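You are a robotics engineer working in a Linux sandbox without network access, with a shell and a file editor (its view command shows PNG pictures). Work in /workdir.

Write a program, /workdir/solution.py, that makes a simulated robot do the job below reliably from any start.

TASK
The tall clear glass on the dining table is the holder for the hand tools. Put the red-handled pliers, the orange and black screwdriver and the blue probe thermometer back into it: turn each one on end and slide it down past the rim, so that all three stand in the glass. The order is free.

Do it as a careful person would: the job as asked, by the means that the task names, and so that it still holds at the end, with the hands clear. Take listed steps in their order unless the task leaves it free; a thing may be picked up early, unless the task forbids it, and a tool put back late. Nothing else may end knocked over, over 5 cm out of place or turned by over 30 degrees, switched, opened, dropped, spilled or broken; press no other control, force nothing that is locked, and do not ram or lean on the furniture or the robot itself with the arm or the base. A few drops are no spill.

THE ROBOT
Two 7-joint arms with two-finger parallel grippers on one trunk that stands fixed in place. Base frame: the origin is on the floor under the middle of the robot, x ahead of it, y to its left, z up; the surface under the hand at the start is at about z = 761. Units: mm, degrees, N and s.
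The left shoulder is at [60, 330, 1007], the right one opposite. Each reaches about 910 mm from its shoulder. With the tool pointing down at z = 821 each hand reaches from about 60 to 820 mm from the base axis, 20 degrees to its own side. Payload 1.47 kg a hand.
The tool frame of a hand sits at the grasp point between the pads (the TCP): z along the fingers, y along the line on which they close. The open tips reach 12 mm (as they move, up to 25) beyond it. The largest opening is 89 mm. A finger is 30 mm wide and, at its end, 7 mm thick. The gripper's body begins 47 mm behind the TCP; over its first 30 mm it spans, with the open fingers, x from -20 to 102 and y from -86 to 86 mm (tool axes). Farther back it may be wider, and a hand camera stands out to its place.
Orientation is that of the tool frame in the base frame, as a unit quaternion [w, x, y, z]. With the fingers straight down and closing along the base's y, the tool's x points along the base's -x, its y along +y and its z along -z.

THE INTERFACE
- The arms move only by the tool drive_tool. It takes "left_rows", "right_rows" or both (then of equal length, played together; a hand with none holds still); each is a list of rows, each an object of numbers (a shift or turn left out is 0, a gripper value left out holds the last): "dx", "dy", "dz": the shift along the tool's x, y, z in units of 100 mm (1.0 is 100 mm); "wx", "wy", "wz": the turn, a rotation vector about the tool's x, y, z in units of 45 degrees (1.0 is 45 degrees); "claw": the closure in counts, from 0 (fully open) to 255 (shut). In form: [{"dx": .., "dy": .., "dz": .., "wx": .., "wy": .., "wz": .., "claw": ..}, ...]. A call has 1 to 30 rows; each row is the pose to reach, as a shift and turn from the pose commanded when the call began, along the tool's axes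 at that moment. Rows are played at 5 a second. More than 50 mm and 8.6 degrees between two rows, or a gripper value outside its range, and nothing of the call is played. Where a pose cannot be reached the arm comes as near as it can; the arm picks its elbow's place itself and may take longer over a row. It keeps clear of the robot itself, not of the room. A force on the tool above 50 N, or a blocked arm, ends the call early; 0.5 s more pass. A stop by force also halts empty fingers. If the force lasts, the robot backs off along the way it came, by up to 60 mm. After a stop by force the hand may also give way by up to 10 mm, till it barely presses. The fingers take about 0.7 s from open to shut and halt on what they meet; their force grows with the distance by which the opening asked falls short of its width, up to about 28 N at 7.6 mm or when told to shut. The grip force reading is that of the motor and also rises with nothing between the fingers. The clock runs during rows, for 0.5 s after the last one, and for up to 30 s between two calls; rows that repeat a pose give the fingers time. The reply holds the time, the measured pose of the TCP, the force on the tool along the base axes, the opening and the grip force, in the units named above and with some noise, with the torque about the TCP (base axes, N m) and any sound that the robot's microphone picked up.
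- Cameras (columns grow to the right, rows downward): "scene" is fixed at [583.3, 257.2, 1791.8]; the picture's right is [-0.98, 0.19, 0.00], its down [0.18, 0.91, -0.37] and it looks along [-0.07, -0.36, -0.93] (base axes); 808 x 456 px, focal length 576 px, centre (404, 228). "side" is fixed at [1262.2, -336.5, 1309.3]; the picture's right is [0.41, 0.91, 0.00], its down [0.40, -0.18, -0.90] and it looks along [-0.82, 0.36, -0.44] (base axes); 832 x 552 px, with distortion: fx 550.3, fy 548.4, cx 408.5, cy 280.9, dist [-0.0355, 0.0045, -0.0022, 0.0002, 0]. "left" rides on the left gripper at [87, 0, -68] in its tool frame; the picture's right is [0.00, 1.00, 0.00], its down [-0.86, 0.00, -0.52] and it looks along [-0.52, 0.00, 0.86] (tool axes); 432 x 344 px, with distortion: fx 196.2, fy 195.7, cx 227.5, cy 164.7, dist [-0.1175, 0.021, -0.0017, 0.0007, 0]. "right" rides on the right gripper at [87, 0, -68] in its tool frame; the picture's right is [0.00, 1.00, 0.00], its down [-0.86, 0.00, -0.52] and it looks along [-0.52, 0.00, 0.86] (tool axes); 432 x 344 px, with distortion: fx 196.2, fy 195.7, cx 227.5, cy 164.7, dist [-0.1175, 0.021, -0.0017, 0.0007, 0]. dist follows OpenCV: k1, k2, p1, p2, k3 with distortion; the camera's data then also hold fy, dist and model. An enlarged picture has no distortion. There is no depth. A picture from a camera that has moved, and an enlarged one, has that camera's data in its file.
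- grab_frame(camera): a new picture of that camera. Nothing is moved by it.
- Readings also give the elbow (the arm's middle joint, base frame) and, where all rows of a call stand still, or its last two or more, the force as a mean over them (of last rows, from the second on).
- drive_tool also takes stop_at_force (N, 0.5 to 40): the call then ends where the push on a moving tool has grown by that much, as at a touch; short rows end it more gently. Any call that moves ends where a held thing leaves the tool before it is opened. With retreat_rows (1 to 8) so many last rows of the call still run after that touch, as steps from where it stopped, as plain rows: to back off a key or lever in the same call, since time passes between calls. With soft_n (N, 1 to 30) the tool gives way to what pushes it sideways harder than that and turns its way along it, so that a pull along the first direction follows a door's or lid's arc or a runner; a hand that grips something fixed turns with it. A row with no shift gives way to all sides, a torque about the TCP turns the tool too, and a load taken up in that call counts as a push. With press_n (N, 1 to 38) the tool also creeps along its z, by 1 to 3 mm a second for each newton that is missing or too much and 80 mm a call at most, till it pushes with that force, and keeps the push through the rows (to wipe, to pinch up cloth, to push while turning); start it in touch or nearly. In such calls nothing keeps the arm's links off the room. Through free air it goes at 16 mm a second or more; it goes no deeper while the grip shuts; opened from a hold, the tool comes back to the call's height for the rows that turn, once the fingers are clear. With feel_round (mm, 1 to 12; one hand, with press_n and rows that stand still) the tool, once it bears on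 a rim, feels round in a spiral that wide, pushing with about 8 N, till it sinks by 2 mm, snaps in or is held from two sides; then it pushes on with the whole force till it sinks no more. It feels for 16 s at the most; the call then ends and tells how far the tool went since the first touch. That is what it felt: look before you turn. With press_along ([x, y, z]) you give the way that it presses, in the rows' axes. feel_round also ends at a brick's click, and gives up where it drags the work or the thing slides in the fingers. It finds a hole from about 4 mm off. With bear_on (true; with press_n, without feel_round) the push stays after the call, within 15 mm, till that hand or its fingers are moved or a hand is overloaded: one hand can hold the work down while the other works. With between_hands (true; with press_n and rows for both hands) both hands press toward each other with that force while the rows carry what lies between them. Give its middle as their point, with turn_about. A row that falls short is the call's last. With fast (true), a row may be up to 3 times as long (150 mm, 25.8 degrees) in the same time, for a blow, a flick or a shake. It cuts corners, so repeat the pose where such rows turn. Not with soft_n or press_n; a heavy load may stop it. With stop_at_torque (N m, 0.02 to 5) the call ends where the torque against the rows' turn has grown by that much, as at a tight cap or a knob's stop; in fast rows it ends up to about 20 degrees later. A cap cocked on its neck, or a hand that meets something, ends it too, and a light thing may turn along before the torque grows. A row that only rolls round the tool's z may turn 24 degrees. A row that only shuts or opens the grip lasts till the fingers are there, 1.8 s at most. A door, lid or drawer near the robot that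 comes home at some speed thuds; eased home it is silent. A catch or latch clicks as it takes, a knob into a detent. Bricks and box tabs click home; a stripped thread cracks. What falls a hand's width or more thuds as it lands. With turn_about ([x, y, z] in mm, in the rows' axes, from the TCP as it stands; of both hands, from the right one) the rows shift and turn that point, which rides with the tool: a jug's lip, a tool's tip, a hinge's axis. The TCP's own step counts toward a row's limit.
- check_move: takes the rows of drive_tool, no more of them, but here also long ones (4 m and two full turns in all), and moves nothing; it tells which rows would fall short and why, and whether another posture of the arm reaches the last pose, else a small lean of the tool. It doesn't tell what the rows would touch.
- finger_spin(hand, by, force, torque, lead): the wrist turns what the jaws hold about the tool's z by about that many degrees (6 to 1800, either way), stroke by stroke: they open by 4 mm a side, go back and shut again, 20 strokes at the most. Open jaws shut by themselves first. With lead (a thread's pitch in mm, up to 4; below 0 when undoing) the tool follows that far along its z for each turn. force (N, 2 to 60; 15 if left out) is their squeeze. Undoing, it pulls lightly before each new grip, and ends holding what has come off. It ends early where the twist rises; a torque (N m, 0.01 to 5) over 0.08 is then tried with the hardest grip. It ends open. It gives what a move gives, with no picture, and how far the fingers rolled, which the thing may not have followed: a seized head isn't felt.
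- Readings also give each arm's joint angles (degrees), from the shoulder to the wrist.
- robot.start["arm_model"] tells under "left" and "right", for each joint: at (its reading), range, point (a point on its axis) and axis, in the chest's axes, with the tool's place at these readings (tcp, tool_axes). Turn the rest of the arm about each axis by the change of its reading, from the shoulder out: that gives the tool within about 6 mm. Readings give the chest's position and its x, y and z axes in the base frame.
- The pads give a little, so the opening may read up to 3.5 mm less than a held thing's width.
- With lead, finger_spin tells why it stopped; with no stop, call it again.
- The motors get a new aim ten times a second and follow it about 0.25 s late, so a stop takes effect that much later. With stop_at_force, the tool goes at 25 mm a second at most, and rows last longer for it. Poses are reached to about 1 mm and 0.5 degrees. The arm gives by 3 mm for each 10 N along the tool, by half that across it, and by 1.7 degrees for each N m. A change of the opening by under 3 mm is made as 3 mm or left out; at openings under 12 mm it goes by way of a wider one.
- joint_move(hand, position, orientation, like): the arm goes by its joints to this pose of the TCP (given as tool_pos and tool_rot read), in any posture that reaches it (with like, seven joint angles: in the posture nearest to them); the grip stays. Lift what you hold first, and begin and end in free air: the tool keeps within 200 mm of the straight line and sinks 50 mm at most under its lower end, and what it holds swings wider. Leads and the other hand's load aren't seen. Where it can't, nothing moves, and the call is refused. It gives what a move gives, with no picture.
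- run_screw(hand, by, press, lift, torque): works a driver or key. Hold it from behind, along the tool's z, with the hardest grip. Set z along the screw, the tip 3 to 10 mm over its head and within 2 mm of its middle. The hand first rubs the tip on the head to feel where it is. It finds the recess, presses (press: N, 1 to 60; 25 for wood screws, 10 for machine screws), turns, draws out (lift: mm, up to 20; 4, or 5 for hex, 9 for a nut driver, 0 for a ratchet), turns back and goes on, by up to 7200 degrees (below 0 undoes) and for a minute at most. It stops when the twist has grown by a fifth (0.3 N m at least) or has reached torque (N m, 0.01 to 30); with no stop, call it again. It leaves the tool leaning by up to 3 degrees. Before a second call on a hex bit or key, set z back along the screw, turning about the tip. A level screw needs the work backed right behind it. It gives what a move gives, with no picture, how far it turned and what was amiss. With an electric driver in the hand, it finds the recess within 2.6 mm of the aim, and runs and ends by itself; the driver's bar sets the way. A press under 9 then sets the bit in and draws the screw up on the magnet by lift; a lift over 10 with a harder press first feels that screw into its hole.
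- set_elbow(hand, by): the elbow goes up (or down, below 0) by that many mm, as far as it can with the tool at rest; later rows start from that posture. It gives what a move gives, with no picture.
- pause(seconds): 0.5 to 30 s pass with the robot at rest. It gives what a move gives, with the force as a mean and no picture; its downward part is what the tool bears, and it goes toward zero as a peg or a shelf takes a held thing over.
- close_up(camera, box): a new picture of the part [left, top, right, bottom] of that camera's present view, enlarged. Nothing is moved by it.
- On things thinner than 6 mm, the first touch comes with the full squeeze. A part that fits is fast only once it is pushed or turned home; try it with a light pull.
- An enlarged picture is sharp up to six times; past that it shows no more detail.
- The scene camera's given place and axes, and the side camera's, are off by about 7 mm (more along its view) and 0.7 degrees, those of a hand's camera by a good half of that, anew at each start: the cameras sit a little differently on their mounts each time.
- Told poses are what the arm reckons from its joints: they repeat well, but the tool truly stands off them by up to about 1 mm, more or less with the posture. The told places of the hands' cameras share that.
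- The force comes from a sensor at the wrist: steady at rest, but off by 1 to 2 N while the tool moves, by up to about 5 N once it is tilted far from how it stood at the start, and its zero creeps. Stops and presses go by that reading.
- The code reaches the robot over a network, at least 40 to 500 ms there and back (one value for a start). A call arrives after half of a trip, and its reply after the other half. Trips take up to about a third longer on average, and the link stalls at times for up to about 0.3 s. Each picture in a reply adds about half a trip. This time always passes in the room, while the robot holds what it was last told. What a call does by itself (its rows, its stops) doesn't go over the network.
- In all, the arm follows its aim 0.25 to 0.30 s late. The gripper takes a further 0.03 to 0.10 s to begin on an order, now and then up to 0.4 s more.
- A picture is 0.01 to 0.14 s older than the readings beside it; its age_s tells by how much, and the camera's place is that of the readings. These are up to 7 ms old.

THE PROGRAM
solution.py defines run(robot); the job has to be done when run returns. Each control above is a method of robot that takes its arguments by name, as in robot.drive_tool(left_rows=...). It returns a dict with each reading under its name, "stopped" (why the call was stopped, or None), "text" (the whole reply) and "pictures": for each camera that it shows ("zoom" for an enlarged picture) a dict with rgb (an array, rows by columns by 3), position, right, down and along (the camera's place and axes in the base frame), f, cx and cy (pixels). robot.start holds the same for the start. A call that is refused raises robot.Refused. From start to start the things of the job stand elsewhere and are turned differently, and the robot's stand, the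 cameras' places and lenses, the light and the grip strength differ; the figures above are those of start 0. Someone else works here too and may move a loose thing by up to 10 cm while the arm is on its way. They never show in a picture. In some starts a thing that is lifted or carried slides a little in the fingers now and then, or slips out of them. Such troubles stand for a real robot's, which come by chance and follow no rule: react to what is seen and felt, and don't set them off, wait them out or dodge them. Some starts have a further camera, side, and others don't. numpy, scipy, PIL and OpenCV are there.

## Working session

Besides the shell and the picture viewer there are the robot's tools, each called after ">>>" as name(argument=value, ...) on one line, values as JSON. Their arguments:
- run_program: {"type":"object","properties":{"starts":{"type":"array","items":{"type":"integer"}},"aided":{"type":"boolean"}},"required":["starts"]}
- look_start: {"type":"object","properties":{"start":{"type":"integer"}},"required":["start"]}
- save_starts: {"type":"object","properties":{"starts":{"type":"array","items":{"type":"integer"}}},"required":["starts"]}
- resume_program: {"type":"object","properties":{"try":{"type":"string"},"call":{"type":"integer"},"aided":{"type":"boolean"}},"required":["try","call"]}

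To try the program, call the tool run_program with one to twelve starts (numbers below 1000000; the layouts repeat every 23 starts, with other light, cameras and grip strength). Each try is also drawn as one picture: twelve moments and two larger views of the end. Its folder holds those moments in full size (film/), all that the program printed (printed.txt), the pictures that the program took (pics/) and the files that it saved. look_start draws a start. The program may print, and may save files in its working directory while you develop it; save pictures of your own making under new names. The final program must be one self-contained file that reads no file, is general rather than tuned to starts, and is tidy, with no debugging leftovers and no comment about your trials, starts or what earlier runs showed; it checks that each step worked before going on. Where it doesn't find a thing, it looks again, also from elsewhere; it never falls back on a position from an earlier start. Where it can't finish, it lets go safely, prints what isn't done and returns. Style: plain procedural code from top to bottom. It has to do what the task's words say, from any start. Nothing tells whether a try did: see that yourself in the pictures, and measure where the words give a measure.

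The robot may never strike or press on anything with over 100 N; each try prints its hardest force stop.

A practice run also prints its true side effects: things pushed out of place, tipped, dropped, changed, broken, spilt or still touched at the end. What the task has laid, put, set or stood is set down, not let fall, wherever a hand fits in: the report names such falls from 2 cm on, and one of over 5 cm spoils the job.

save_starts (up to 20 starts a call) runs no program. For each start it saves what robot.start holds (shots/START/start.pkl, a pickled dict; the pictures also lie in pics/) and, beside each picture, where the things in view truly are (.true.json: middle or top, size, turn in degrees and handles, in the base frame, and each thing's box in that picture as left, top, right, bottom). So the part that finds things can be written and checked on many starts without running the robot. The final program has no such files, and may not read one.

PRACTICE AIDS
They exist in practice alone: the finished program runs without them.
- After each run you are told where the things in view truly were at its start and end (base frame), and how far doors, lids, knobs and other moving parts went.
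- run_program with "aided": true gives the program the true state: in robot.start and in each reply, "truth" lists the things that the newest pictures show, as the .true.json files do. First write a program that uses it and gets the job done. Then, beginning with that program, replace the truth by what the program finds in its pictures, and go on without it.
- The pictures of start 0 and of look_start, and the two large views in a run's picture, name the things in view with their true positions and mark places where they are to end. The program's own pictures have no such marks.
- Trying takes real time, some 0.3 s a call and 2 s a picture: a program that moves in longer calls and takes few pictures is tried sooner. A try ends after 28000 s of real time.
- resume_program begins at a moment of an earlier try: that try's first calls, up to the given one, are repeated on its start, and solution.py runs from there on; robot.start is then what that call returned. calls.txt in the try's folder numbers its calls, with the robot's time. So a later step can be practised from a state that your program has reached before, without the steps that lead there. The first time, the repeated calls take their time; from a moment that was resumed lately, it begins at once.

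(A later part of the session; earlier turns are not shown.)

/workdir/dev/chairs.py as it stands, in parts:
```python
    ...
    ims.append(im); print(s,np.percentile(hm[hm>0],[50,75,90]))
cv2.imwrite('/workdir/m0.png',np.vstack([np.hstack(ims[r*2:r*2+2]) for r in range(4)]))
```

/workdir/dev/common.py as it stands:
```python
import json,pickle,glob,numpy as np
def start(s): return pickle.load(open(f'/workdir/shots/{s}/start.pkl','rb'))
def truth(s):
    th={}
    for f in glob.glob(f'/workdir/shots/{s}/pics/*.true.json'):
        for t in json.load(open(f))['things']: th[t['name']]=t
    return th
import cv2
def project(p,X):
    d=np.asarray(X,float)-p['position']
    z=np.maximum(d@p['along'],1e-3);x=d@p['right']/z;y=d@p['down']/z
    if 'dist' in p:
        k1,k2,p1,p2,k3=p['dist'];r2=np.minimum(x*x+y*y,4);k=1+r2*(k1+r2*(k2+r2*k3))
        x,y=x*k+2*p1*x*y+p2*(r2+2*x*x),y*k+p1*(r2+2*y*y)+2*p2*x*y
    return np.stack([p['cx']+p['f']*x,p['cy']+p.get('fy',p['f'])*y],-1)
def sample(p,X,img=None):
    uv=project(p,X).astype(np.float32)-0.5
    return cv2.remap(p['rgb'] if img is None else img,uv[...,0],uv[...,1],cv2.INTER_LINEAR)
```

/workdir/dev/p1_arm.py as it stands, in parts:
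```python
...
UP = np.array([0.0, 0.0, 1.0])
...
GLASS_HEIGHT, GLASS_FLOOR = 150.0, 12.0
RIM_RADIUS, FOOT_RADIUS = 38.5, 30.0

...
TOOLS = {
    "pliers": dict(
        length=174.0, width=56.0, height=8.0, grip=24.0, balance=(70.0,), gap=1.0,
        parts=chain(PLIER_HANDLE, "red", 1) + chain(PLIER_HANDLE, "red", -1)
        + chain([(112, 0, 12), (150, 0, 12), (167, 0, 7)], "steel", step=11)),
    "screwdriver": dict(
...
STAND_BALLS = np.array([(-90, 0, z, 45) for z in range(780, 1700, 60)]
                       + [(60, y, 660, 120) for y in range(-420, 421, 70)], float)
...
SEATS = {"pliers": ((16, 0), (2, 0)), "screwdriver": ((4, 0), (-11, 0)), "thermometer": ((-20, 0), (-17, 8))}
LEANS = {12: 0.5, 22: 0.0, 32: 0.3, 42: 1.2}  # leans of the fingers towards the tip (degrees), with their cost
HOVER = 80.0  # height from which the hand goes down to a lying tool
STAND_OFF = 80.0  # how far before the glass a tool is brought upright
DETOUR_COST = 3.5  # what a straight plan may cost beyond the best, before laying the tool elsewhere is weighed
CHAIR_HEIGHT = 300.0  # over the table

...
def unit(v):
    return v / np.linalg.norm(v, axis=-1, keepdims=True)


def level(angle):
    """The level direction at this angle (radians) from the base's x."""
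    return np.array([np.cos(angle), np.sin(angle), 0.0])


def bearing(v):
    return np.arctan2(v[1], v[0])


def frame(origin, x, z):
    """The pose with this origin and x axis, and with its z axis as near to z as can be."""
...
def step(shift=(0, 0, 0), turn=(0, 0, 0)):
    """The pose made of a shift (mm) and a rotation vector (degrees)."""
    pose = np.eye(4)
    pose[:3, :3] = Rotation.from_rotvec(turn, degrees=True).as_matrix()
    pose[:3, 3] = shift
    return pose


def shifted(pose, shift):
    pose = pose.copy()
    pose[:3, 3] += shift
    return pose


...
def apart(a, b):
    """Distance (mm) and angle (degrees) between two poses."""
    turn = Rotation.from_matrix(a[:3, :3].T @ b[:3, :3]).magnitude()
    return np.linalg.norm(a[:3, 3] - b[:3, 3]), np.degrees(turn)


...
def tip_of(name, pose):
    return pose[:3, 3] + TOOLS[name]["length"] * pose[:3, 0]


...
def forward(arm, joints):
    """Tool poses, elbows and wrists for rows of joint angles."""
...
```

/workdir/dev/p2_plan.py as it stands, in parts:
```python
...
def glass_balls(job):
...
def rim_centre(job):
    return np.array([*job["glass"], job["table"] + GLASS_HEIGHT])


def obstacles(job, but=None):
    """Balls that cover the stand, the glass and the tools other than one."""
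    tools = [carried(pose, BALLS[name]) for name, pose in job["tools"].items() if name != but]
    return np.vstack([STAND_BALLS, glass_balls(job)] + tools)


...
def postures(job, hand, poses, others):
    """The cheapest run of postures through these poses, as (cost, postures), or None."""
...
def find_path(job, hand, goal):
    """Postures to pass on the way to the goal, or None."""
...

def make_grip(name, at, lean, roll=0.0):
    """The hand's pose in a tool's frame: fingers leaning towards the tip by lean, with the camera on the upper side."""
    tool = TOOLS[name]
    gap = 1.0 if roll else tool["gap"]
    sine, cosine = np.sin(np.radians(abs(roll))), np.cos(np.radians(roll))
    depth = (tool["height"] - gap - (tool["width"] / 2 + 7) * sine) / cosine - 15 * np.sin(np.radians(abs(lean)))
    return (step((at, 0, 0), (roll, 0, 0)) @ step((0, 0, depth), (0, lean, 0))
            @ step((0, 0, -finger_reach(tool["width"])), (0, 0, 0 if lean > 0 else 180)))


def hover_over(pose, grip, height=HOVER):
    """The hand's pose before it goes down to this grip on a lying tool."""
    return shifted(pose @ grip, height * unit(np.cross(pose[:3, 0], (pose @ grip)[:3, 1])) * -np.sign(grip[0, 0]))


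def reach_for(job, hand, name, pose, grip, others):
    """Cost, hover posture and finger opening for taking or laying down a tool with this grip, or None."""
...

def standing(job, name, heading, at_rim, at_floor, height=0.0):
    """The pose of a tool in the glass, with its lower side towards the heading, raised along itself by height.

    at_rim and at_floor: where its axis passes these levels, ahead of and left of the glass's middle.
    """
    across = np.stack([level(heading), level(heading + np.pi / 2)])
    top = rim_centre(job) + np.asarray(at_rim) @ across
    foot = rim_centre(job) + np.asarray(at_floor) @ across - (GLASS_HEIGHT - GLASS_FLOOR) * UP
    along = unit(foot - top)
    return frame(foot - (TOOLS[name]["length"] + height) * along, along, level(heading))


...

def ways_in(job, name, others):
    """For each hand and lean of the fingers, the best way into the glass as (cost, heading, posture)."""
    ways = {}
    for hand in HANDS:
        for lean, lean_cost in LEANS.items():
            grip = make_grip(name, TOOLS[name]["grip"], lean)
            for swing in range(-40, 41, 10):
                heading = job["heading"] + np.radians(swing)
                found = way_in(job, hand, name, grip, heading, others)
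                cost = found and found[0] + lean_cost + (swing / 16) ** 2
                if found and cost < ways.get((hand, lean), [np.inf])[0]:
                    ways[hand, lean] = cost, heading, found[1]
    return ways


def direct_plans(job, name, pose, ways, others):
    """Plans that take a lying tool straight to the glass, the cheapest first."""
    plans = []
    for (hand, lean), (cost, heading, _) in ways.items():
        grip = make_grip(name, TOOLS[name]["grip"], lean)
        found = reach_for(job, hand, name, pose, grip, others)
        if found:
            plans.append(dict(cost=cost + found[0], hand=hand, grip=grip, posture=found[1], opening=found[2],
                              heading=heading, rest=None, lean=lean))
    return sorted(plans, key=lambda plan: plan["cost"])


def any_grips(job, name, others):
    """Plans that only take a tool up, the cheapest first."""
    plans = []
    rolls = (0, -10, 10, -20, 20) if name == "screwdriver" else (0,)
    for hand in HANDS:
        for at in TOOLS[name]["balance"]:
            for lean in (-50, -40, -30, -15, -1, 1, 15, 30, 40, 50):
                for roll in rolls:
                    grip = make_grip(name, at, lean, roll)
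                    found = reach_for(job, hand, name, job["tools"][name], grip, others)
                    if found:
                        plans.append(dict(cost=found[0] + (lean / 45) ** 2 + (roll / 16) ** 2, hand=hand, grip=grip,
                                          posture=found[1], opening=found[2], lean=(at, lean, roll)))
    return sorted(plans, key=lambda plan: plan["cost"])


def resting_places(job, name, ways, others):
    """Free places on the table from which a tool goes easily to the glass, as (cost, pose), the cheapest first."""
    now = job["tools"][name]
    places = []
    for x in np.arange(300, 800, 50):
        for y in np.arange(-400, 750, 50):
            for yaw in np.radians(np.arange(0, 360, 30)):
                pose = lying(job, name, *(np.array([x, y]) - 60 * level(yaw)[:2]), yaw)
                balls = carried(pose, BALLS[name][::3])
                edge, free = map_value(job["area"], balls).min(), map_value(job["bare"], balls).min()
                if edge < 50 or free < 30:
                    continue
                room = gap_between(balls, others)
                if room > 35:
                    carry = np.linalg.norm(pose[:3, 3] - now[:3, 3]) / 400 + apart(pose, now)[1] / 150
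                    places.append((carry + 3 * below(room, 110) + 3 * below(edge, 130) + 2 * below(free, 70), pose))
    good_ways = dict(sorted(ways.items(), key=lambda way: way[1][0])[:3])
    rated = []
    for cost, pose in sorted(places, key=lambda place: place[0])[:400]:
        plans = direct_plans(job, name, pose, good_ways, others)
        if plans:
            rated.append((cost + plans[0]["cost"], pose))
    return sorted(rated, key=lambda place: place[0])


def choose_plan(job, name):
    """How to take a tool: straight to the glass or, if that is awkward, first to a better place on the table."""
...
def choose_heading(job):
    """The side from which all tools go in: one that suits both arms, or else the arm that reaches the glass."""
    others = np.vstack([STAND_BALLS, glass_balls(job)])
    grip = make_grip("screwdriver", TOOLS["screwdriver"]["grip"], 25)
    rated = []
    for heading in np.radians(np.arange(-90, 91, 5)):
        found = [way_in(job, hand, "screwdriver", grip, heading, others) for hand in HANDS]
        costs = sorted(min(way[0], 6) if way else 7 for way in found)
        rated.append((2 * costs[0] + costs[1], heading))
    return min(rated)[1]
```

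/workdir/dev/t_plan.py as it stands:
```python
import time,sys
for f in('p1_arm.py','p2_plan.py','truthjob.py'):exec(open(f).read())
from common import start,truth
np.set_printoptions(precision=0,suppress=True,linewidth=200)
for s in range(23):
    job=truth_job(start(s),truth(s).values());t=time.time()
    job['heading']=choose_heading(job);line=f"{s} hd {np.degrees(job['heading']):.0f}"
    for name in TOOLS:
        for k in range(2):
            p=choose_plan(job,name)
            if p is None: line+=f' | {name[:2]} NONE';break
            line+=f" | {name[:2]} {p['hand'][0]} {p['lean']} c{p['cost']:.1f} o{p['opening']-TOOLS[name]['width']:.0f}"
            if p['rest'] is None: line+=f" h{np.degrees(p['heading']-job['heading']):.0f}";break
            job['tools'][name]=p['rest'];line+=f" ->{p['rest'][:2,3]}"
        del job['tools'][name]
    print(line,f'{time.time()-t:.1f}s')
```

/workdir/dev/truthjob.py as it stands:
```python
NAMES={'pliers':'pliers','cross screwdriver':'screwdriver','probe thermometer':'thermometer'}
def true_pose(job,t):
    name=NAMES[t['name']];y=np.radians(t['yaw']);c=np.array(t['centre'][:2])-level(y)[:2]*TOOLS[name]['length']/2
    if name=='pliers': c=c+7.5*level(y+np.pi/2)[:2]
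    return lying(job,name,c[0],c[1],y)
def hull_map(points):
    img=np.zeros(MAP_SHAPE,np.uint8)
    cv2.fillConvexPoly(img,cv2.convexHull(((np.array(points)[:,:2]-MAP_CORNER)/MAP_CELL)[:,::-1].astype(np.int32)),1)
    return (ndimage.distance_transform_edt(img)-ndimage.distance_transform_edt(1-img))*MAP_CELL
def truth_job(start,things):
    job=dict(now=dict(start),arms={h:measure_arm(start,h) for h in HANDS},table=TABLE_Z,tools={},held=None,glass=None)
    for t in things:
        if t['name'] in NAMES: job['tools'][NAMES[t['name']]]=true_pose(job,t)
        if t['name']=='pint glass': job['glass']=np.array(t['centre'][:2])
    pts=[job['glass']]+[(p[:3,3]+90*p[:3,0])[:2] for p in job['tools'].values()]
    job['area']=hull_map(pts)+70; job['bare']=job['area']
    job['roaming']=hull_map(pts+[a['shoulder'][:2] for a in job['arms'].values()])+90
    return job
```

```bash
cd /workdir/dev; python3 - <<'E'
s=open('p2_plan.py').read()
a=s.index('def standing(');b=s.index('def ways_in(')
s=s[:a]+'''def standing(job, name, heading, foot, slope, height):
    """The pose of a tool on end, with the side it lay on towards the heading and its tip so high over the glass's floor.

    foot is the tip's place from the glass's middle and slope the tool's lean, both ahead and to the left.
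    """
    across = np.stack([level(heading), level(heading + np.pi / 2)])
    tip = np.array([*job["glass"], job["table"] + GLASS_FLOOR + height]) + np.asarray(foot) @ across
    along = -unit(UP + np.asarray(slope) @ across)
    return frame(tip - TOOLS[name]["length"] * along, along, level(heading))


def slide(job, name, heading, seat, back, height):
    """A tool's pose on its way down: leaning back by so much over the rim, then upright, and at last as in its seat."""
    at_rim, foot = np.array(seat, float)
    slope = (at_rim - foot) / GLASS_DEPTH * np.clip(1.3 * (1 - height / GLASS_DEPTH), 0, 1)
    slope[0] -= back * np.clip(3 * height / GLASS_DEPTH - 2, 0, 1)
    return standing(job, name, heading, foot, slope, height)


def way_in(job, hand, name, grip, heading, others):
    """Cost, first posture and lean back for sliding a tool into the glass with this grip and heading, or None."""
    ways = []
    for back in (0.0, 0.15):
        down, half, above = (slide(job, name, heading, SEATS[name], back, h) @ grip for h in (0, 90, GLASS_DEPTH + OVER_RIM))
        found = postures(job, hand, [down, half, above, shifted(above, -STAND_OFF * level(heading))], others)
        if found:
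            ways.append((found[0] + 4 * back, found[1][-1], back))
            if found[0] < 1.5:
                break
    return min(ways, key=lambda way: way[0], default=None)


'''+s[b:]
s=s.replace('''        rated.append((2 * costs[0] + costs[1], heading))''','''        rated.append((2 * costs[0] + costs[1] + ((heading - outward) / 0.6) ** 2, heading))''')
s=s.replace('''    rated = []
    for heading in np.radians(np.arange(-90, 91, 5)):''','''    outward, rated = bearing(job["glass"]), []
    for heading in outward + np.radians(np.arange(-50, 51, 5)):''')
open('p2_plan.py','w').write(s)
s=open('p1_arm.py').read()
s=s.replace('RIM_RADIUS, FOOT','GLASS_DEPTH = GLASS_HEIGHT - GLASS_FLOOR\nRIM_RADIUS, FOOT')
s=s.replace('STAND_OFF = 80.0','OVER_RIM = 22.0  # how high the tip passes over the rim\nSTAND_OFF = 80.0')
open('p1_arm.py','w').write(s)
E
python3 t_plan.py | sed -n '1,2p;8p;11,12p;16,19p'
cat > p3_move.py <<'E'


# ---------------------------------------------------------------- moving

def pose_of(job, hand):
    w, x, y, z = job["now"][hand + "_tool_rot"]
    pose = np.eye(4)
    pose[:3, :3] = Rotation.from_quat([x, y, z, w]).as_matrix()
    pose[:3, 3] = job["now"][hand + "_tool_pos"]
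    return pose


def joints_of(job, hand):
    return np.array(job["now"][hand + "_joint angles"])


def opening_of(job, hand):
    return job["now"][hand + "_width"]


def call(job, control, **arguments):
    """Use a control of the robot and keep its readings; None if it is refused."""
    robot = job["robot"]
    try:
        reply = getattr(robot, control)(**arguments)
    except robot.Refused as refusal:
        print(f"{control} was refused: {refusal}")
        return None
    job["now"].update(reply)
    if reply.get("stopped"): print("   STOPPED", control, reply["stopped"])  # DBG
    for key in reply:  # DBG
        if "sound" in key or "hear" in key: print("   SOUND", key, reply[key])  # DBG
    return reply


def rows_through(origin, poses, mm, degrees):
    """Rows for drive_tool that lead from the origin through the poses, in steps of at most this size."""
    rows, last = [], origin
    for pose in poses:
        distance, angle = apart(last, pose)
        count = int(np.ceil(max(distance / mm, angle / degrees, 1)))
        turn = Rotation.from_matrix(last[:3, :3].T @ pose[:3, :3]).as_rotvec(degrees=True)
        for k in np.arange(1, count + 1) / count:
            rows.append(shifted(last @ step(turn=k * turn), k * (pose - last)[:3, 3]))
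        last = pose
    return rows


def as_rows(origin, poses):
    rows = []
    for pose in np.linalg.inv(origin) @ np.array(poses):
        values = [*(pose[:3, 3] / 100), *(Rotation.from_matrix(pose[:3, :3]).as_rotvec(degrees=True) / 45)]
        rows.append({key: float(value) for key, value in zip(("dx", "dy", "dz", "wx", "wy", "wz"), values)})
    return rows


def glide(job, hand, *poses, mm=20.0, degrees=5.0, **options):
    """Move the hand on straight lines through the poses; True if it got to the last without being stopped."""
    path = rows_through(pose_of(job, hand), poses, mm, degrees)
    for first in range(0, len(path), 30):
        rows = as_rows(pose_of(job, hand), path[first:first + 30])
        reply = call(job, "drive_tool", **{hand + "_rows": rows}, **options)
        if reply is None or reply["stopped"]:
            return False
    distance, angle = apart(pose_of(job, hand), poses[-1])
    if not (distance < 5 and angle < 3): print("   SHORT", distance, angle, joints_of(job, hand))  # DBG
    return distance < 5 and angle < 3


def can_glide(job, hand, *poses):
    """Whether the arm, as it stands, can follow these poses."""
    origin = pose_of(job, hand)
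    rows = as_rows(origin, rows_through(origin, poses, 40, 15))
    reply = call(job, "check_move", **{hand + "_rows": rows[-30:]})
    if reply is not None and "fall short" in reply["text"]: print("   CHECK", reply["text"])  # DBG
    return reply is not None and not any("would fall short" in key for key in reply)


def travel(job, hand, goal):
    """Go to a posture by the joints, round whatever is in the way; True if the arm got there."""
    arm = job["arms"][hand]
    path = find_path(job, hand, goal)
    if path is None:
        print(f"There is no clear way for the {hand} arm.")
        return False
    last = joints_of(job, hand)
    for k in (1, 0):
        before = path[k - 1] if k else last
        if np.linalg.norm(unit(path[k] - before + 1e-6) - unit(path[k + 1] - path[k] + 1e-6)) < 0.01:
            del path[k]
    for stop in path:
        for joints in np.linspace(last, stop, 2 + int(abs(stop - last).max() / 70))[1:]:
            pose = forward(arm, joints)[0][0]
            x, y, z, w = Rotation.from_matrix(pose[:3, :3]).as_quat()
            reply = call(job, "joint_move", hand=hand, position=pose[:3, 3].tolist(),
                         orientation=[float(w), float(x), float(y), float(z)], like=joints.tolist())
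            if reply is None or reply["stopped"]:
                return False
            print("   jm", hand, job["now"]["time_s"], np.round(joints), np.round(joints_of(job, hand) - joints), np.round(pose[:3, 3]), job["now"][hand + "_width"])  # DBG
        last = stop
    return True


def set_opening(job, hand, opening):
    """Drive the fingers to this opening (mm); 0 shuts them with their full force."""
    claw = int(np.clip(round(255 * (1 - opening / FULL_OPENING)), 0, 255))
    call(job, "drive_tool", **{hand + "_rows": [{"claw": claw}] * 3})
    return opening_of(job, hand)
E
sed -i 's/^CHAIR_HEIGHT/FULL_OPENING = 88.7\nCHAIR_HEIGHT/' p1_arm.py
cat > proto_main.py <<'E'


def truths(job,label):
    r=call(job,"grab_frame",camera="side")
    out={}
    for t in r["truth"]:
        if "size" in t:
            out[t["name"]]=t
    print(label, ' | '.join(f"{t['name'][:7]} {t['centre']} y{t['yaw']} t{t['tilt']} z{t['foot_top_z']}" for t in out.values()))
    return out

def zoom(job,cam,X,half):
    p=job["robot"].start["pictures"][cam]
    d=np.array(X)-p['position'];z=d@p['along']
    u,v=p['cx']+p['f']*d@p['right']/z, p['cy']+p['f']*d@p['down']/z;h=half*p['f']/z
    call(job,"close_up",camera=cam,box=[int(u-h),int(v-h),int(u+h),int(v+h)])

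def run(robot):
    np.set_printoptions(precision=1,suppress=True,linewidth=200)
    job=truth_job(robot.start,robot.start["truth"]);job["robot"]=robot
    job["heading"]=choose_heading(job)
    for c in (0,40,80,120,160,200,230,255,0):
        call(job,"drive_tool",left_rows=[{"claw":c}]);print(c,opening_of(job,"left"),job["now"]["left_finger_force"],job["now"]["time_s"])
    for name in TOOLS:
      for k in range(2):
        plan=choose_plan(job,name);hand=plan["hand"];grip=plan["grip"];pose=job["tools"][name];w=TOOLS[name]["width"]
        print(name,hand,plan["lean"],plan["cost"],plan["rest"] is None)
        print("open",plan["opening"],set_opening(job,hand,plan["opening"]))
        if not travel(job,hand,plan["posture"]): return
        call(job,"grab_frame",camera=hand)
        down=pose@grip;hover=hover_over(pose,grip);up=unit((hover-down)[:3,3])
        print(can_glide(job,hand,down))
        glide(job,hand,shifted(down,up*8))
        ok=glide(job,hand,shifted(down,-up*7),mm=1.2,stop_at_force=3)
        print("touch",ok,(pose_of(job,hand)-down)[:3,3],job["now"][hand+"_force"])
        glide(job,hand,down)
        print("shut",set_opening(job,hand,0),job["now"][hand+"_finger_force"],job["now"][hand+"_force"])
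        job["held"]=dict(hand=hand,name=name,in_hand=np.linalg.inv(grip))
        glide(job,hand,hover,mm=10)
        call(job,"pause",seconds=1)
        print("lifted",opening_of(job,hand),job["now"][hand+"_force"],job["now"][hand+"_torque"])
        truths(job,"lifted");zoom(job,"side",pose[:3,3]+90*pose[:3,0]+UP*70,150)
        if plan["rest"] is not None:
            rest=plan["rest"]
            f=reach_for(job,hand,name,rest,grip,obstacles(job,name))
            if not travel(job,hand,f[1]): return
            glide(job,hand,shifted(rest@grip,UP*8));glide(job,hand,rest@grip,mm=1.5,stop_at_force=3)
            set_opening(job,hand,f[2]);job["held"]=None;job["tools"][name]=rest
            glide(job,hand,hover_over(rest,grip));truths(job,"rested")
            continue
        heading=plan["heading"]
        cost,q,back=way_in(job,hand,name,grip,heading,np.vstack([STAND_BALLS,glass_balls(job)]))
        if not travel(job,hand,q): return
        P=pose_of(job,hand)@np.linalg.inv(grip)
        print("expect centre",P[:3,3]+P[:3,0]*TOOLS[name]["length"]/2,"tip",tip_of(name,P))
        truths(job,"staged");zoom(job,"side",rim_centre(job)+UP*50,200);call(job,"grab_frame",camera=hand)
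        S=lambda h:slide(job,name,heading,SEATS[name],back,h)@grip
        print(can_glide(job,hand,*[S(h) for h in (160,120,90,50,0)]))
        glide(job,hand,S(160))
        low=6 if name=="pliers" else -4
        ok=glide(job,hand,*[S(h) for h in (138,115,92,60,32,12)],mm=5,stop_at_force=4)
        ok2=ok and glide(job,hand,S(low),mm=1.2,stop_at_force=2.5)
        P=pose_of(job,hand)@np.linalg.inv(grip)
        print("down",ok,ok2,"tip",tip_of(name,P),job["now"][hand+"_force"])
        truths(job,"down");zoom(job,"side",rim_centre(job)-UP*20,140);zoom(job,"scene",rim_centre(job),100)
        print("open",set_opening(job,hand,w+12))
        job["held"]=None;job["tools"][name]=slide(job,name,heading,SEATS[name],back,0)
        glide(job,hand,pose_of(job,hand)@step((0,0,-70)),mm=10)
        glide(job,hand,shifted(pose_of(job,hand),UP*60-40*level(heading)))
        truths(job,"released");zoom(job,"side",rim_centre(job)-UP*20,140);zoom(job,"scene",rim_centre(job),100)
        break
      travel(job,hand,np.array(robot.start[hand+"_joint angles"]))
E
cat p1_arm.py p2_plan.py p3_move.py truthjob.py proto_main.py > ../solution.py
```

```text
0 hd 34 | pl l 12 c1.3 o22 h0 | sc l 22 c0.5 o22 h0 | th l (55.0, -1, 0) c6.7 o22 ->[ 448. -130.] | th l 22 c0.5 o22 h0 1.9s
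1 hd 28 | pl l 22 c0.3 o22 h0 | sc l 32 c0.6 o22 h0 | th l 22 c0.4 o22 h0 1.0s
7 hd -8 | pl r 22 c1.0 o22 h0 | sc r (50.0, -40, 0) c5.0 o22 ->[652. -70.] | sc r 12 c1.5 o22 h0 | th r 12 c1.4 o22 h0 1.7s
10 hd 1 | pl r 22 c1.0 o22 h0 | sc l (50.0, -15, 0) c3.7 o22 ->[630.   2.] | sc r 12 c1.1 o22 h0 | th l (55.0, 1, 0) c3.7 o22 ->[630.   2.] | th r 12 c1.1 o22 h0 2.4s
11 hd 59 | pl l 22 c1.0 o22 h0 | sc l 12 c2.3 o22 h0 | th r (55.0, -1, 0) c4.9 o22 ->[350. 140.] | th l 22 c0.4 o22 h0 2.0s
15 hd 58 | pl l 22 c2.5 o22 h0 | sc l 32 c1.0 o22 h0 | th l 32 c1.5 o22 h0 0.7s
16 hd 7 | pl r 22 c3.0 o22 h0 | sc l (35.0, 30, -10) c5.5 o22 ->[ 520. -202.] | sc r 22 c0.6 o22 h0 | th r 22 c0.8 o22 h0 1.3s
17 hd -8 | pl r 22 c0.5 o22 h0 | sc NONE | th r 22 c0.5 o22 h0 0.9s
18 hd -8 | pl r 12 c1.9 o22 h0 | sc l (35.0, 1, -20) c4.4 o22 ->[ 720. -102.] | sc r 22 c0.5 o22 h0 | th l 12 c3.9 o22 h-10 1.7s
```

>>> run_program(starts=[1], aided=true)

```text
start 1: the program ran to its end; ended at 32 s after 25 calls; force stops 0; side effects: pliers is still touched; pliers/arm is still touched; picture: runs/004_start1/film.png
truly, at the start (base frame, mm): probe thermometer middle [630.0, 153.0, 769.0], turned 50.0 degrees; pint glass middle [739.0, 39.0, 836.0], turned -125.0 degrees; pliers middle [449.0, -74.0, 769.0], turned -124.0 degrees; cross screwdriver middle [681.0, 104.0, 776.0], turned 45.0 degrees; probe thermometer button middle [571.0, 83.0, 779.0], slid to -0.0 (shut 0.0, open 3.0)
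truly, at the end (base frame, mm): probe thermometer middle [661.0, 187.0, 769.0], turned 53.0 degrees; pint glass middle [739.0, 39.0, 836.0], turned -125.0 degrees; pliers middle [736.0, 129.0, 1011.0], turned 52.0 degrees; cross screwdriver middle [681.0, 104.0, 776.0], turned 45.0 degrees; probe thermometer button middle [606.0, 114.0, 779.0], slid to -0.0 (shut 0.0, open 3.0)
truly, parts that move: probe thermometer button slides from 0 (shut) to 3 (open) mm: -0 at the start, -0 to -0 on the way, -0 at the end
0 88.7 0.0 1.1
40 74.8 0.1 2.5
80 60.9 0.0 3.6
120 46.7 0.1 4.6
160 32.8 0.1 5.7
200 18.8 0.1 6.8
230 8.1 0.1 7.8
255 0.0 22.5 8.9
0 88.7 0.0 10.3
pliers left 22 0.3128145949166368 True
open 78.0 77.7
   jm left 14.1 [  29.   24.    2.  104.   26.   56. -108.] [-1.  0.  1. -0. -1.  0.  0.] [495. -19. 868.] 77.7
True
touch True [-0.1 -0.  -6.5] [-0.8, -0.7, 1.9]
shut 54.8 27.5 [-0.4, -0.6, 0.3]
lifted 54.8 [-0.5, -0.5, -1.4] [0.15, -0.1, -0.02]
lifted probe t [630.0, 153.0, 769.0] y50.0 t0 z[761.0, 777.0] | pint gl [739.0, 39.0, 836.0] y-125.0 t0 z[761.0, 911.0] | pliers [456.0, -65.0, 811.0] y-124.0 t32 z[758.0, 864.0] | cross s [681.0, 104.0, 776.0] y45.0 t0 z[761.0, 792.0]
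   jm left 27.9 [ 35.  11.  -7. 107.  30.  64. -65.] [-2.  0.  2.  0. -0. -0.  0.] [484.   1. 968.] 54.8
   jm left 29.8 [ 43.  18. -12.  99. -22.  62. -77.] [-3. -0.  3.  0. -1.  0.  1.] [584.  96. 956.] 54.8
   jm left 31.7 [ 51.  26. -17.  91. -75.  60. -89.] [-1.  0.  2. -0. -0.  1. -0.] [ 695.   79. 1066.] 54.8
joint_move was refused: it found no way there; nothing moved
```

```bash
cd /workdir; ls runs/004_start1/pics runs/004_start1/film; cat runs/004_start1/calls.txt | tail -18; cat > dev/mont.py <<'E'
import sys,cv2,numpy as np
# mont.py cols height files...
cols,H=int(sys.argv[1]),int(sys.argv[2]);ims=[]
for f in sys.argv[3:]:
    im=cv2.imread(f);im=cv2.resize(im,(round(im.shape[1]*H/im.shape[0]),H),interpolation=cv2.INTER_AREA)
    cv2.putText(im,'/'.join(f.split('/')[-3::2]),(3,12),0,.4,(0,255,0));ims.append(im)
rows=[np.hstack(ims[i:i+cols]) for i in range(0,len(ims),cols)];W=max(r.shape[1] for r in rows)
cv2.imwrite('/workdir/m0.png',np.vstack([np.pad(r,((0,0),(0,W-r.shape[1]),(0,0))) for r in rows]))
E
python3 dev/mont.py 2 420 runs/004_start1/pics/0[12]*_{left,zoom}.png
```

```text
runs/004_start1/film:
00_0s.png
01_6s.png
02_6s.png
03_12s.png
04_12s.png
05_19s.png
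06_19s.png
07_26s.png
08_26s.png
09_32s.png
10_32s.png
11_32s.png

runs/004_start1/pics:
000_left.json
000_left.png
000_right.json
000_right.png
000_scene.json
000_scene.png
000_side.json
000_side.png
014_left.json
014_left.png
024_side.json
024_side.png
025_zoom.json
025_zoom.png
7 7.8 s drive_tool
8 8.9 s drive_tool
9 10.3 s drive_tool
10 12.1 s drive_tool
11 14.1 s joint_move
12 14.2 s grab_frame
13 14.4 s check_move
14 15.8 s drive_tool
15 19.3 s drive_tool
16 20.2 s drive_tool
17 21.6 s drive_tool
18 24.1 s drive_tool
19 25.7 s pause
20 25.8 s grab_frame
21 26.0 s close_up
22 27.9 s joint_move
23 29.8 s joint_move
24 31.7 s joint_move
```

View /workdir/m0.png

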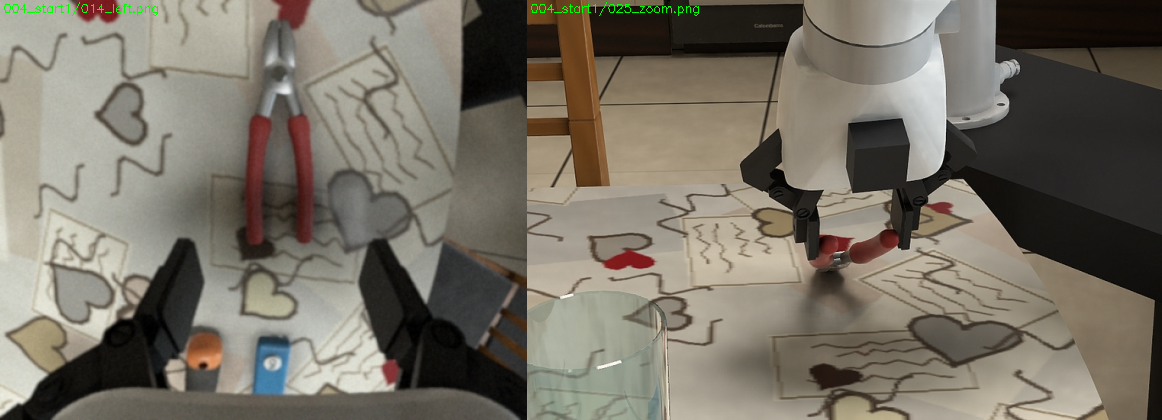

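```bash
cd /workdir/dev; python3 - <<'E'
s=open('proto_main.py').read()
s=s[:s.index('def run(')]+'''
def run(robot):
    np.set_printoptions(precision=1,suppress=True,linewidth=200)
    job=truth_job(robot.start,robot.start["truth"]);job["robot"]=robot
    for name,hand,tests in (("pliers","right",[(24,1),(24,6),(24,12),(17,6),(30,12),(30,22),(45,1),(45,22),(70,22),(70,40)]),("screwdriver","left",[(30,12),(30,22),(30,42),(22,32)]),("thermometer","left",[(34,22),(34,42),(25,32)])):
      for at,lean in tests:
        r=call(job,"grab_frame",camera="side")
        t=[t for t in r["truth"] if NAMES.get(t["name"])==name][0];pose=job["tools"][name]=true_pose(job,t)
        grip=make_grip(name,at,lean);w=TOOLS[name]["width"]
        f=reach_for(job,hand,name,pose,grip,obstacles(job,name))
        if not f: print("no",name,at,lean);continue
        set_opening(job,hand,f[2])
        down=pose@grip;hover=hover_over(pose,grip)
        if apart(pose_of(job,hand),hover)[0]>100: travel(job,hand,f[1])
        glide(job,hand,hover,down)
        o=set_opening(job,hand,0);F0=np.array(job["now"][hand+"_force"])
        glide(job,hand,shifted(down,UP*50),mm=10)
        call(job,"pause",seconds=2)
        r=call(job,"grab_frame",camera="side");t=[t for t in r["truth"] if NAMES.get(t["name"])==name][0]
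        print(name,at,lean,"w",o,opening_of(job,hand),"tilt",t["tilt"],t["foot_top_z"],"F",np.array(job["now"][hand+"_force"])-F0,job["now"][hand+"_torque"])
        glide(job,hand,down,mm=10);set_opening(job,hand,f[2]);glide(job,hand,hover)
      travel(job,hand,np.array(robot.start[hand+"_joint angles"]))
'''
open('exp1.py','w').write(s)
E
cat p1_arm.py p2_plan.py p3_move.py truthjob.py exp1.py > ../solution.py
```

```text
(no output)
```

>>> run_program(starts=[9], aided=true)

```text
start 9: the program ran to its end; ended at 236 s after 161 calls; force stops 0; side effects: none; picture: runs/005_start9/film.png
truly, at the start (base frame, mm): probe thermometer middle [485.0, -35.0, 769.0], turned 117.0 degrees; pint glass middle [787.0, -39.0, 836.0], turned 107.0 degrees; pliers middle [417.0, -199.0, 769.0], turned -150.0 degrees; cross screwdriver middle [753.0, 139.0, 776.0], turned 10.0 degrees; probe thermometer button middle [527.0, -116.0, 779.0], slid to -0.0 (shut 0.0, open 3.0)
truly, at the end (base frame, mm): probe thermometer middle [485.0, -35.0, 769.0], turned 117.0 degrees; pint glass middle [787.0, -39.0, 836.0], turned 107.0 degrees; pliers middle [417.0, -195.0, 769.0], turned -147.0 degrees; cross screwdriver middle [755.0, 138.0, 776.0], turned 8.0 degrees; probe thermometer button middle [527.0, -116.0, 779.0], slid to -0.0 (shut 0.0, open 3.0)
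truly, parts that move: probe thermometer button slides from 0 (shut) to 3 (open) mm: -0 at the start, -0 to -0 on the way, -0 at the end
 55.2 55.2 tilt 1 [810.0, 828.0] F [ 0.  -0.2 -2.4] [0.06, -0.06, 0.0]
pliers 24 12 w 55.2 55.2 tilt 14 [774.0, 832.0] F [ 0.1 -0.2 -2.1] [0.07, -0.1, -0.02]
pliers 17 6 w 55.2 55.2 tilt 1 [810.0, 827.0] F [ 0.1 -0.3 -2. ] [0.11, -0.09, -0.02]
pliers 30 12 w 55.2 55.2 tilt 15 [772.0, 833.0] F [ 0.1 -0.2 -2.2] [0.12, -0.03, -0.03]
pliers 30 22 w 54.7 54.7 tilt 20 [758.0, 831.0] F [ 0.2  0.6 -1.6] [0.0, 0.04, -0.04]
pliers 45 1 w 55.2 55.2 tilt 1 [809.0, 827.0] F [-0.1 -0.2 -2.5] [0.08, 0.05, -0.02]
pliers 45 22 w 55.2 55.2 tilt 1 [809.0, 828.0] F [ 0.1 -0.3 -2.4] [0.08, -0.04, -0.05]
pliers 70 22 w 54.0 54.0 tilt 1 [810.0, 827.0] F [ 0.2 -0.2 -1.9] [0.04, 0.0, -0.03]
pliers 70 40 w 54.0 54.0 tilt 1 [809.0, 829.0] F [-0.4 -0.3 -2.1] [0.01, -0.06, 0.0]
   jm right 157.6 [ 66.  27. -48.  98.  12.  98.  93.] [-2. -1.  2.  0. -1. -0.  1.] [ 431. -161.  925.] 78.5
   jm right 159.6 [ 65.  13. -42. 101.   6.  99.  35.] [-3. -1.  4.  0. -1. -0.  1.] [ 412. -150.  986.] 78.5
   jm right 161.6 [ 64.  -2. -36. 104.  -0.  99. -23.] [-4.  0.  4. -0.  0.  0. -0.] [ 392. -152. 1050.] 78.5
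   jm right 163.5 [ 63. -17. -29. 106.  -6. 100. -81.] [ 1. -0. -1.  0. -0.  0. -0.] [ 368. -167. 1113.] 78.5
   jm right 165.5 [  62.  -32.  -23.  109.  -12.  101. -140.] [-1.  0.  0.  0.  0. -0. -0.] [ 340. -194. 1173.] 78.5
   jm left 169.4 [ 44.  -0. -13.  99.  -4.  78. -83.] [ 1. -0. -1.  0.  0. -0.  0.] [ 487.   83. 1085.] 54.7
   jm left 171.4 [ 35.  16. -10.  95.  -4.  62. -26.] [ 2.  0. -2. -0.  1.  0. -0.] [593.  88. 989.] 54.7
   jm left 173.4 [25. 33. -7. 91. -3. 46. 32.] [-0.  0.  0. -0. -0. -0.  0.] [677. 126. 872.] 54.7
screwdriver 30 12 w 34.1 33.6 tilt 0 [810.0, 841.0] F [ 0.5  0.  -0.9] [0.03, 0.03, 0.02]
screwdriver 30 22 w 33.6 33.6 tilt 0 [810.0, 842.0] F [ 0.1 -0.5 -0.9] [0.1, 0.08, 0.08]
screwdriver 30 42 w 33.6 33.6 tilt 1 [810.0, 842.0] F [ 0.2  0.1 -1.1] [0.12, 0.12, 0.17]
screwdriver 22 32 w 32.9 32.9 tilt 1 [808.0, 840.0] F [-0.1  0.  -0.6] [0.07, 0.15, 0.09]
   jm left 230.9 [ 44.  11. -19. 110. -19.  42. -11.] [ 1.  0. -1. -0. -0.  0. -0.] [608. 109. 976.] 54.7
   jm left 233.0 [ 49.  -3. -17. 106. -12.  68. -76.] [-5.  0.  5. -0.  0.  0. -0.] [ 508.   99. 1069.] 54.7
   jm left 235.1 [  54.  -17.  -15.  103.   -4.   94. -141.] [ 2. -0. -2.  0. -0.  0.  1.] [ 374.  114. 1153.] 54.7
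no thermometer 34 22
no thermometer 34 42
no thermometer 25 32
   jm left 236.4 [  54.  -17.  -15.  103.   -4.   94. -141.] [ 2. -0. -2.  0. -0.  0.  1.] [ 374.  114. 1153.] 54.7
```

```bash
cd /workdir/dev; python3 - <<'E'
s=open('p1_arm.py').read()
s=s.replace('''LEANS = {12: 0.5, 22: 0.0, 32: 0.3, 42: 1.2}  # leans of the fingers towards the tip (degrees), with their cost
''','''# Grips for the glass as (lean of the fingers towards the tip, camera towards the tip or away from it), with their cost.
# The heavy pliers stay put only if the pads lie squarely on their handles.
LIGHT_GRIPS = {(10, 1): 0.4, (20, 1): 0.0, (32, 1): 0.3, (42, 1): 1.2, (10, -1): 0.4}
GRIPS = {"pliers": {(2, 1): 0.2, (2, -1): 0.0}, "screwdriver": LIGHT_GRIPS, "thermometer": LIGHT_GRIPS}
''')
s=s.replace('grip=24.0','grip=22.0')
open('p1_arm.py','w').write(s)
s=open('p2_plan.py').read()
s=s.replace('def make_grip(name, at, lean, roll=0.0):','def make_grip(name, at, lean, side, roll=0.0):')
s=s.replace('''fingers leaning towards the tip by lean, with the camera on the upper side."""''','''fingers leaning towards the tip, camera on the tip's side if side is 1."""''')
s=s.replace('(0, 0, 0 if lean > 0 else 180)','(0, 0, 0 if side > 0 else 180)')
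s=s.replace('''        for lean, lean_cost in LEANS.items():
            grip = make_grip(name, TOOLS[name]["grip"], lean)''','''        for kind, grip_cost in GRIPS[name].items():
            grip = make_grip(name, TOOLS[name]["grip"], *kind)''')
s=s.replace('found[0] + lean_cost','found[0] + grip_cost').replace('ways.get((hand, lean)','ways.get((hand, kind)').replace('ways[hand, lean]','ways[hand, kind]')
s=s.replace('''    for (hand, lean), (cost, heading, _) in ways.items():
        grip = make_grip(name, TOOLS[name]["grip"], lean)''','''    for (hand, kind), (cost, heading, _) in ways.items():
        grip = make_grip(name, TOOLS[name]["grip"], *kind)''').replace('rest=None, lean=lean','rest=None, lean=kind')
s=s.replace('grip = make_grip(name, at, lean, roll)','grip = make_grip(name, at, lean, np.sign(lean), roll)')
s=s.replace('TOOLS["screwdriver"]["grip"], 25)','TOOLS["screwdriver"]["grip"], 20, 1)')
open('p2_plan.py','w').write(s)
s=open('p3_move.py').read()
s=s.replace('''            if reply is None or reply["stopped"]:
                return False
            print("   jm"''','''            if reply is None: print("   from", joints_of(job, hand), "to", joints, pose[:3, 3])  # DBG
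            if reply is None or reply["stopped"]:
                return False
            if 0: print("   jm"''')
open('p3_move.py','w').write(s)
s=open('proto_main.py').read()
a=s.index('    for c in (0,40');b=s.index('    for name in TOOLS')
s=s[:a]+s[b:]
s=s.replace('''        plan=choose_plan(job,name);''','''        for t in truths(job,"before").values():
            if NAMES.get(t["name"])==name: job["tools"][name]=true_pose(job,t)
            if t["name"]=="pint glass": job["glass"]=np.array(t["centre"][:2])
        plan=choose_plan(job,name);''')
s=s.replace('''        call(job,"grab_frame",camera=hand)
        down=''','''        for t in call(job,"grab_frame",camera=hand)["truth"]:
            if NAMES.get(t["name"])==name: pose=true_pose(job,t)
        glide(job,hand,hover_over(pose,grip))
        down=''')
s=s.replace('''        ok=glide(job,hand,shifted(down,-up*7),mm=1.2,stop_at_force=3)
        print("touch",ok,(pose_of(job,hand)-down)[:3,3],job["now"][hand+"_force"])
        glide(job,hand,down)''','''        glide(job,hand,down,mm=3,stop_at_force=5)''')
s=s.replace('''        truths(job,"lifted");zoom(job,"side",pose[:3,3]+90*pose[:3,0]+UP*70,150)\n''','')
s=s.replace('''        truths(job,"staged");''','''        job["glass"]=np.array(truths(job,"staged")["pint glass"]["centre"][:2]);''')
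s=s.replace('''    print(label, ' | '.join(f"{t['name'][:7]} {t['centre']} y{t['yaw']} t{t['tilt']} z{t['foot_top_z']}" for t in out.values()))''','''    if label!="before": print(label, ' | '.join(f"{t['name'][:3]} {np.int32(t['centre'])} y{t['yaw']:.0f} t{t['tilt']} z{np.int32(t['foot_top_z'])}" for t in out.values() if t['centre'][2]>790 or label=="rested"))''')
open('proto_main.py','w').write(s)
E
cat p1_arm.py p2_plan.py p3_move.py truthjob.py proto_main.py > ../solution.py
```

```text
(no output)
```

>>> run_program(starts=[1,9], aided=true)

```text
start 1: the program ran to its end; ended at 122 s after 91 calls; force stops 0; side effects: probe is still touched; picture: runs/006_start1/film.png
truly, at the start (base frame, mm): probe thermometer middle [630.0, 153.0, 769.0], turned 50.0 degrees; pint glass middle [739.0, 39.0, 836.0], turned -125.0 degrees; pliers middle [449.0, -74.0, 769.0], turned -124.0 degrees; cross screwdriver middle [681.0, 104.0, 776.0], turned 45.0 degrees; probe thermometer button middle [571.0, 83.0, 779.0], slid to -0.0 (shut 0.0, open 3.0)
truly, at the end (base frame, mm): probe thermometer middle [657.0, 79.0, 909.0], turned 104.0 degrees; pint glass middle [739.0, 39.0, 836.0], turned -125.0 degrees; pliers middle [453.0, -56.0, 769.0], turned -124.0 degrees; cross screwdriver middle [751.0, 36.0, 872.0], turned 165.0 degrees; probe thermometer button middle [656.0, 50.0, 997.0], slid to -0.0 (shut 0.0, open 3.0)
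truly, parts that move: probe thermometer button slides from 0 (shut) to 3 (open) mm: -0 at the start, -0 to -0 on the way, -0 at the end
pliers left (2, -1) 0.2885246041504763 True
open 78.0 78.0
True
shut 55.1 27.1 [0.1, -0.1, 0.1]
   STOPPED drive_tool stopped in row 8 (left hand): the held thing left the tool; the commanded pose is now the measured one
lifted 0.0 [-0.2, -0.2, 0.2] [0.03, -0.03, -0.01]
expect centre [ 664.3   61.8 1020.2] tip [664.1  62.1 933.2]
staged pin [739  39 836] y-125 t0 z[761 911]
True
down True True tip [739.4  37.9 778.7] [-1.3, -0.7, 1.8]
down pin [739  39 836] y-125 t0 z[761 911] | kit [ 998 -273  878] y45 t0 z[769 987] | kit [1006 -277  930] y45 t0 z[ 761 1100]
open 67.9
released pin [739  39 836] y-125 t0 z[761 911]
screwdriver right (32, 1) 0.6341603531777098 True
open 55.0 54.8
True
shut 33.6 27.5 [0.3, -0.5, 0.2]
lifted 33.6 [0.2, -0.6, -1.1] [0.06, 0.08, 0.03]
expect centre [ 652.8   65.6 1035.3] tip [653.   66.2 933.3]
staged pin [739  39 836] y-125 t0 z[761 911] | cro [ 653   66 1035] y-8 t92 z[ 933 1138]
True
   STOPPED drive_tool stopped in row 14 (right hand): the force on the tool changed by as much as was asked; the commanded pose now lies on the row's line, as far along as the tool got
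down True False tip [728.   42.1 771.3] [0.5, -0.4, 1.0]
down pin [739  39 836] y-125 t0 z[761 911] | cro [740  38 872] y161 t85 z[769 975] | kit [ 998 -273  878] y45 t0 z[769 987] | kit [1006 -277  930] y45 t0 z[ 761 1100]
open 45.2
released pin [739  39 836] y-125 t0 z[761 911] | cro [751  36 872] y165 t79 z[769 976]
thermometer right (20, 1) 0.4426363433254148 True
open 54.0 54.5
True
shut 31.9 27.9 [-0.8, -1.2, 2.1]
lifted 31.9 [0.3, -0.4, -0.7] [0.05, 0.05, 0.02]
joint_move was refused: it found no way there; nothing moved
   from [ 59.5  30.  -20.6  90.2 -54.5  43.2 -65. ] to [ 78.   29.5 -37.9  83.4 -58.9  52.5 -84. ] [ 628.3   81.2 1122.4]

start 9: the program ran to its end; ended at 73 s after 52 calls; force stops 0; side effects: screwdriver is still touched; picture: runs/006_start9/film.png
truly, at the start (base frame, mm): probe thermometer middle [485.0, -35.0, 769.0], turned 117.0 degrees; pint glass middle [787.0, -39.0, 836.0], turned 107.0 degrees; pliers middle [417.0, -199.0, 769.0], turned -150.0 degrees; cross screwdriver middle [753.0, 139.0, 776.0], turned 10.0 degrees; probe thermometer button middle [527.0, -116.0, 779.0], slid to -0.0 (shut 0.0, open 3.0)
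truly, at the end (base frame, mm): probe thermometer middle [485.0, -35.0, 769.0], turned 117.0 degrees; pint glass middle [787.0, -39.0, 836.0], turned 107.0 degrees; pliers middle [795.0, -26.0, 856.0], turned -156.0 degrees; cross screwdriver middle [686.0, 38.0, 1060.0], turned 136.0 degrees; probe thermometer button middle [527.0, -116.0, 779.0], slid to -0.0 (shut 0.0, open 3.0)
truly, parts that move: probe thermometer button slides from 0 (shut) to 3 (open) mm: -0 at the start, -0 to -0 on the way, -0 at the end
pliers right (2, -1) 0.3351182105267013 True
open 78.0 78.0
True
shut 55.2 27.5 [-0.3, -0.2, 0.4]
lifted 55.2 [0.2, 0.1, -2.3] [0.05, -0.08, -0.03]
expect centre [ 712.1  -60.9 1020.4] tip [711.9 -61.1 933.4]
staged pin [787 -39 836] y107 t0 z[761 911] | pli [ 711  -52 1020] y-128 t89 z[ 933 1107]
True
down True True tip [789.1 -39.1 779.3] [-0.1, 0.0, -2.2]
down pin [787 -39 836] y107 t0 z[761 911] | pli [796 -27 865] y-155 t83 z[778 952] | kit [ 998 -344  878] y45 t0 z[769 987] | kit [1006 -348  930] y45 t0 z[ 761 1100]
open 68.4
released pin [787 -39 836] y107 t0 z[761 911] | pli [795 -26 856] y-156 t85 z[769 943] | kit [ 998 -344  878] y45 t0 z[769 987]
screwdriver right (20, 1) 0.3157915071479181 True
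open 55.0 55.2
True
shut 33.6 27.7 [0.4, -0.2, 0.0]
lifted 33.6 [0.3, -0.3, -0.9] [0.02, 0.11, 0.0]
joint_move was refused: it found no way there; nothing moved
   from [ 25.8  15.6   1.3  95.   83.5  19.2 109. ] to [ 25.7  12.1   6.7 114.1  44.  -21.4 142. ] [ 684.2  -70.8 1115.4]
```

```bash
cd /workdir; ls runs/006_start9/pics/*.png | xargs -n1 basename | tr '\n' ' '; f=$(ls runs/006_start9/pics/*zoom.png); python3 dev/mont.py 3 380 $f $(ls runs/006_start9/pics/*_right.png | sed -n 3p)
```

```text
000_left.png 000_right.png 000_scene.png 000_side.png 001_side.png 006_right.png 019_side.png 020_zoom.png 021_right.png 029_side.png 030_zoom.png 031_zoom.png 036_side.png 037_zoom.png 038_zoom.png 044_side.png 051_right.png 
```

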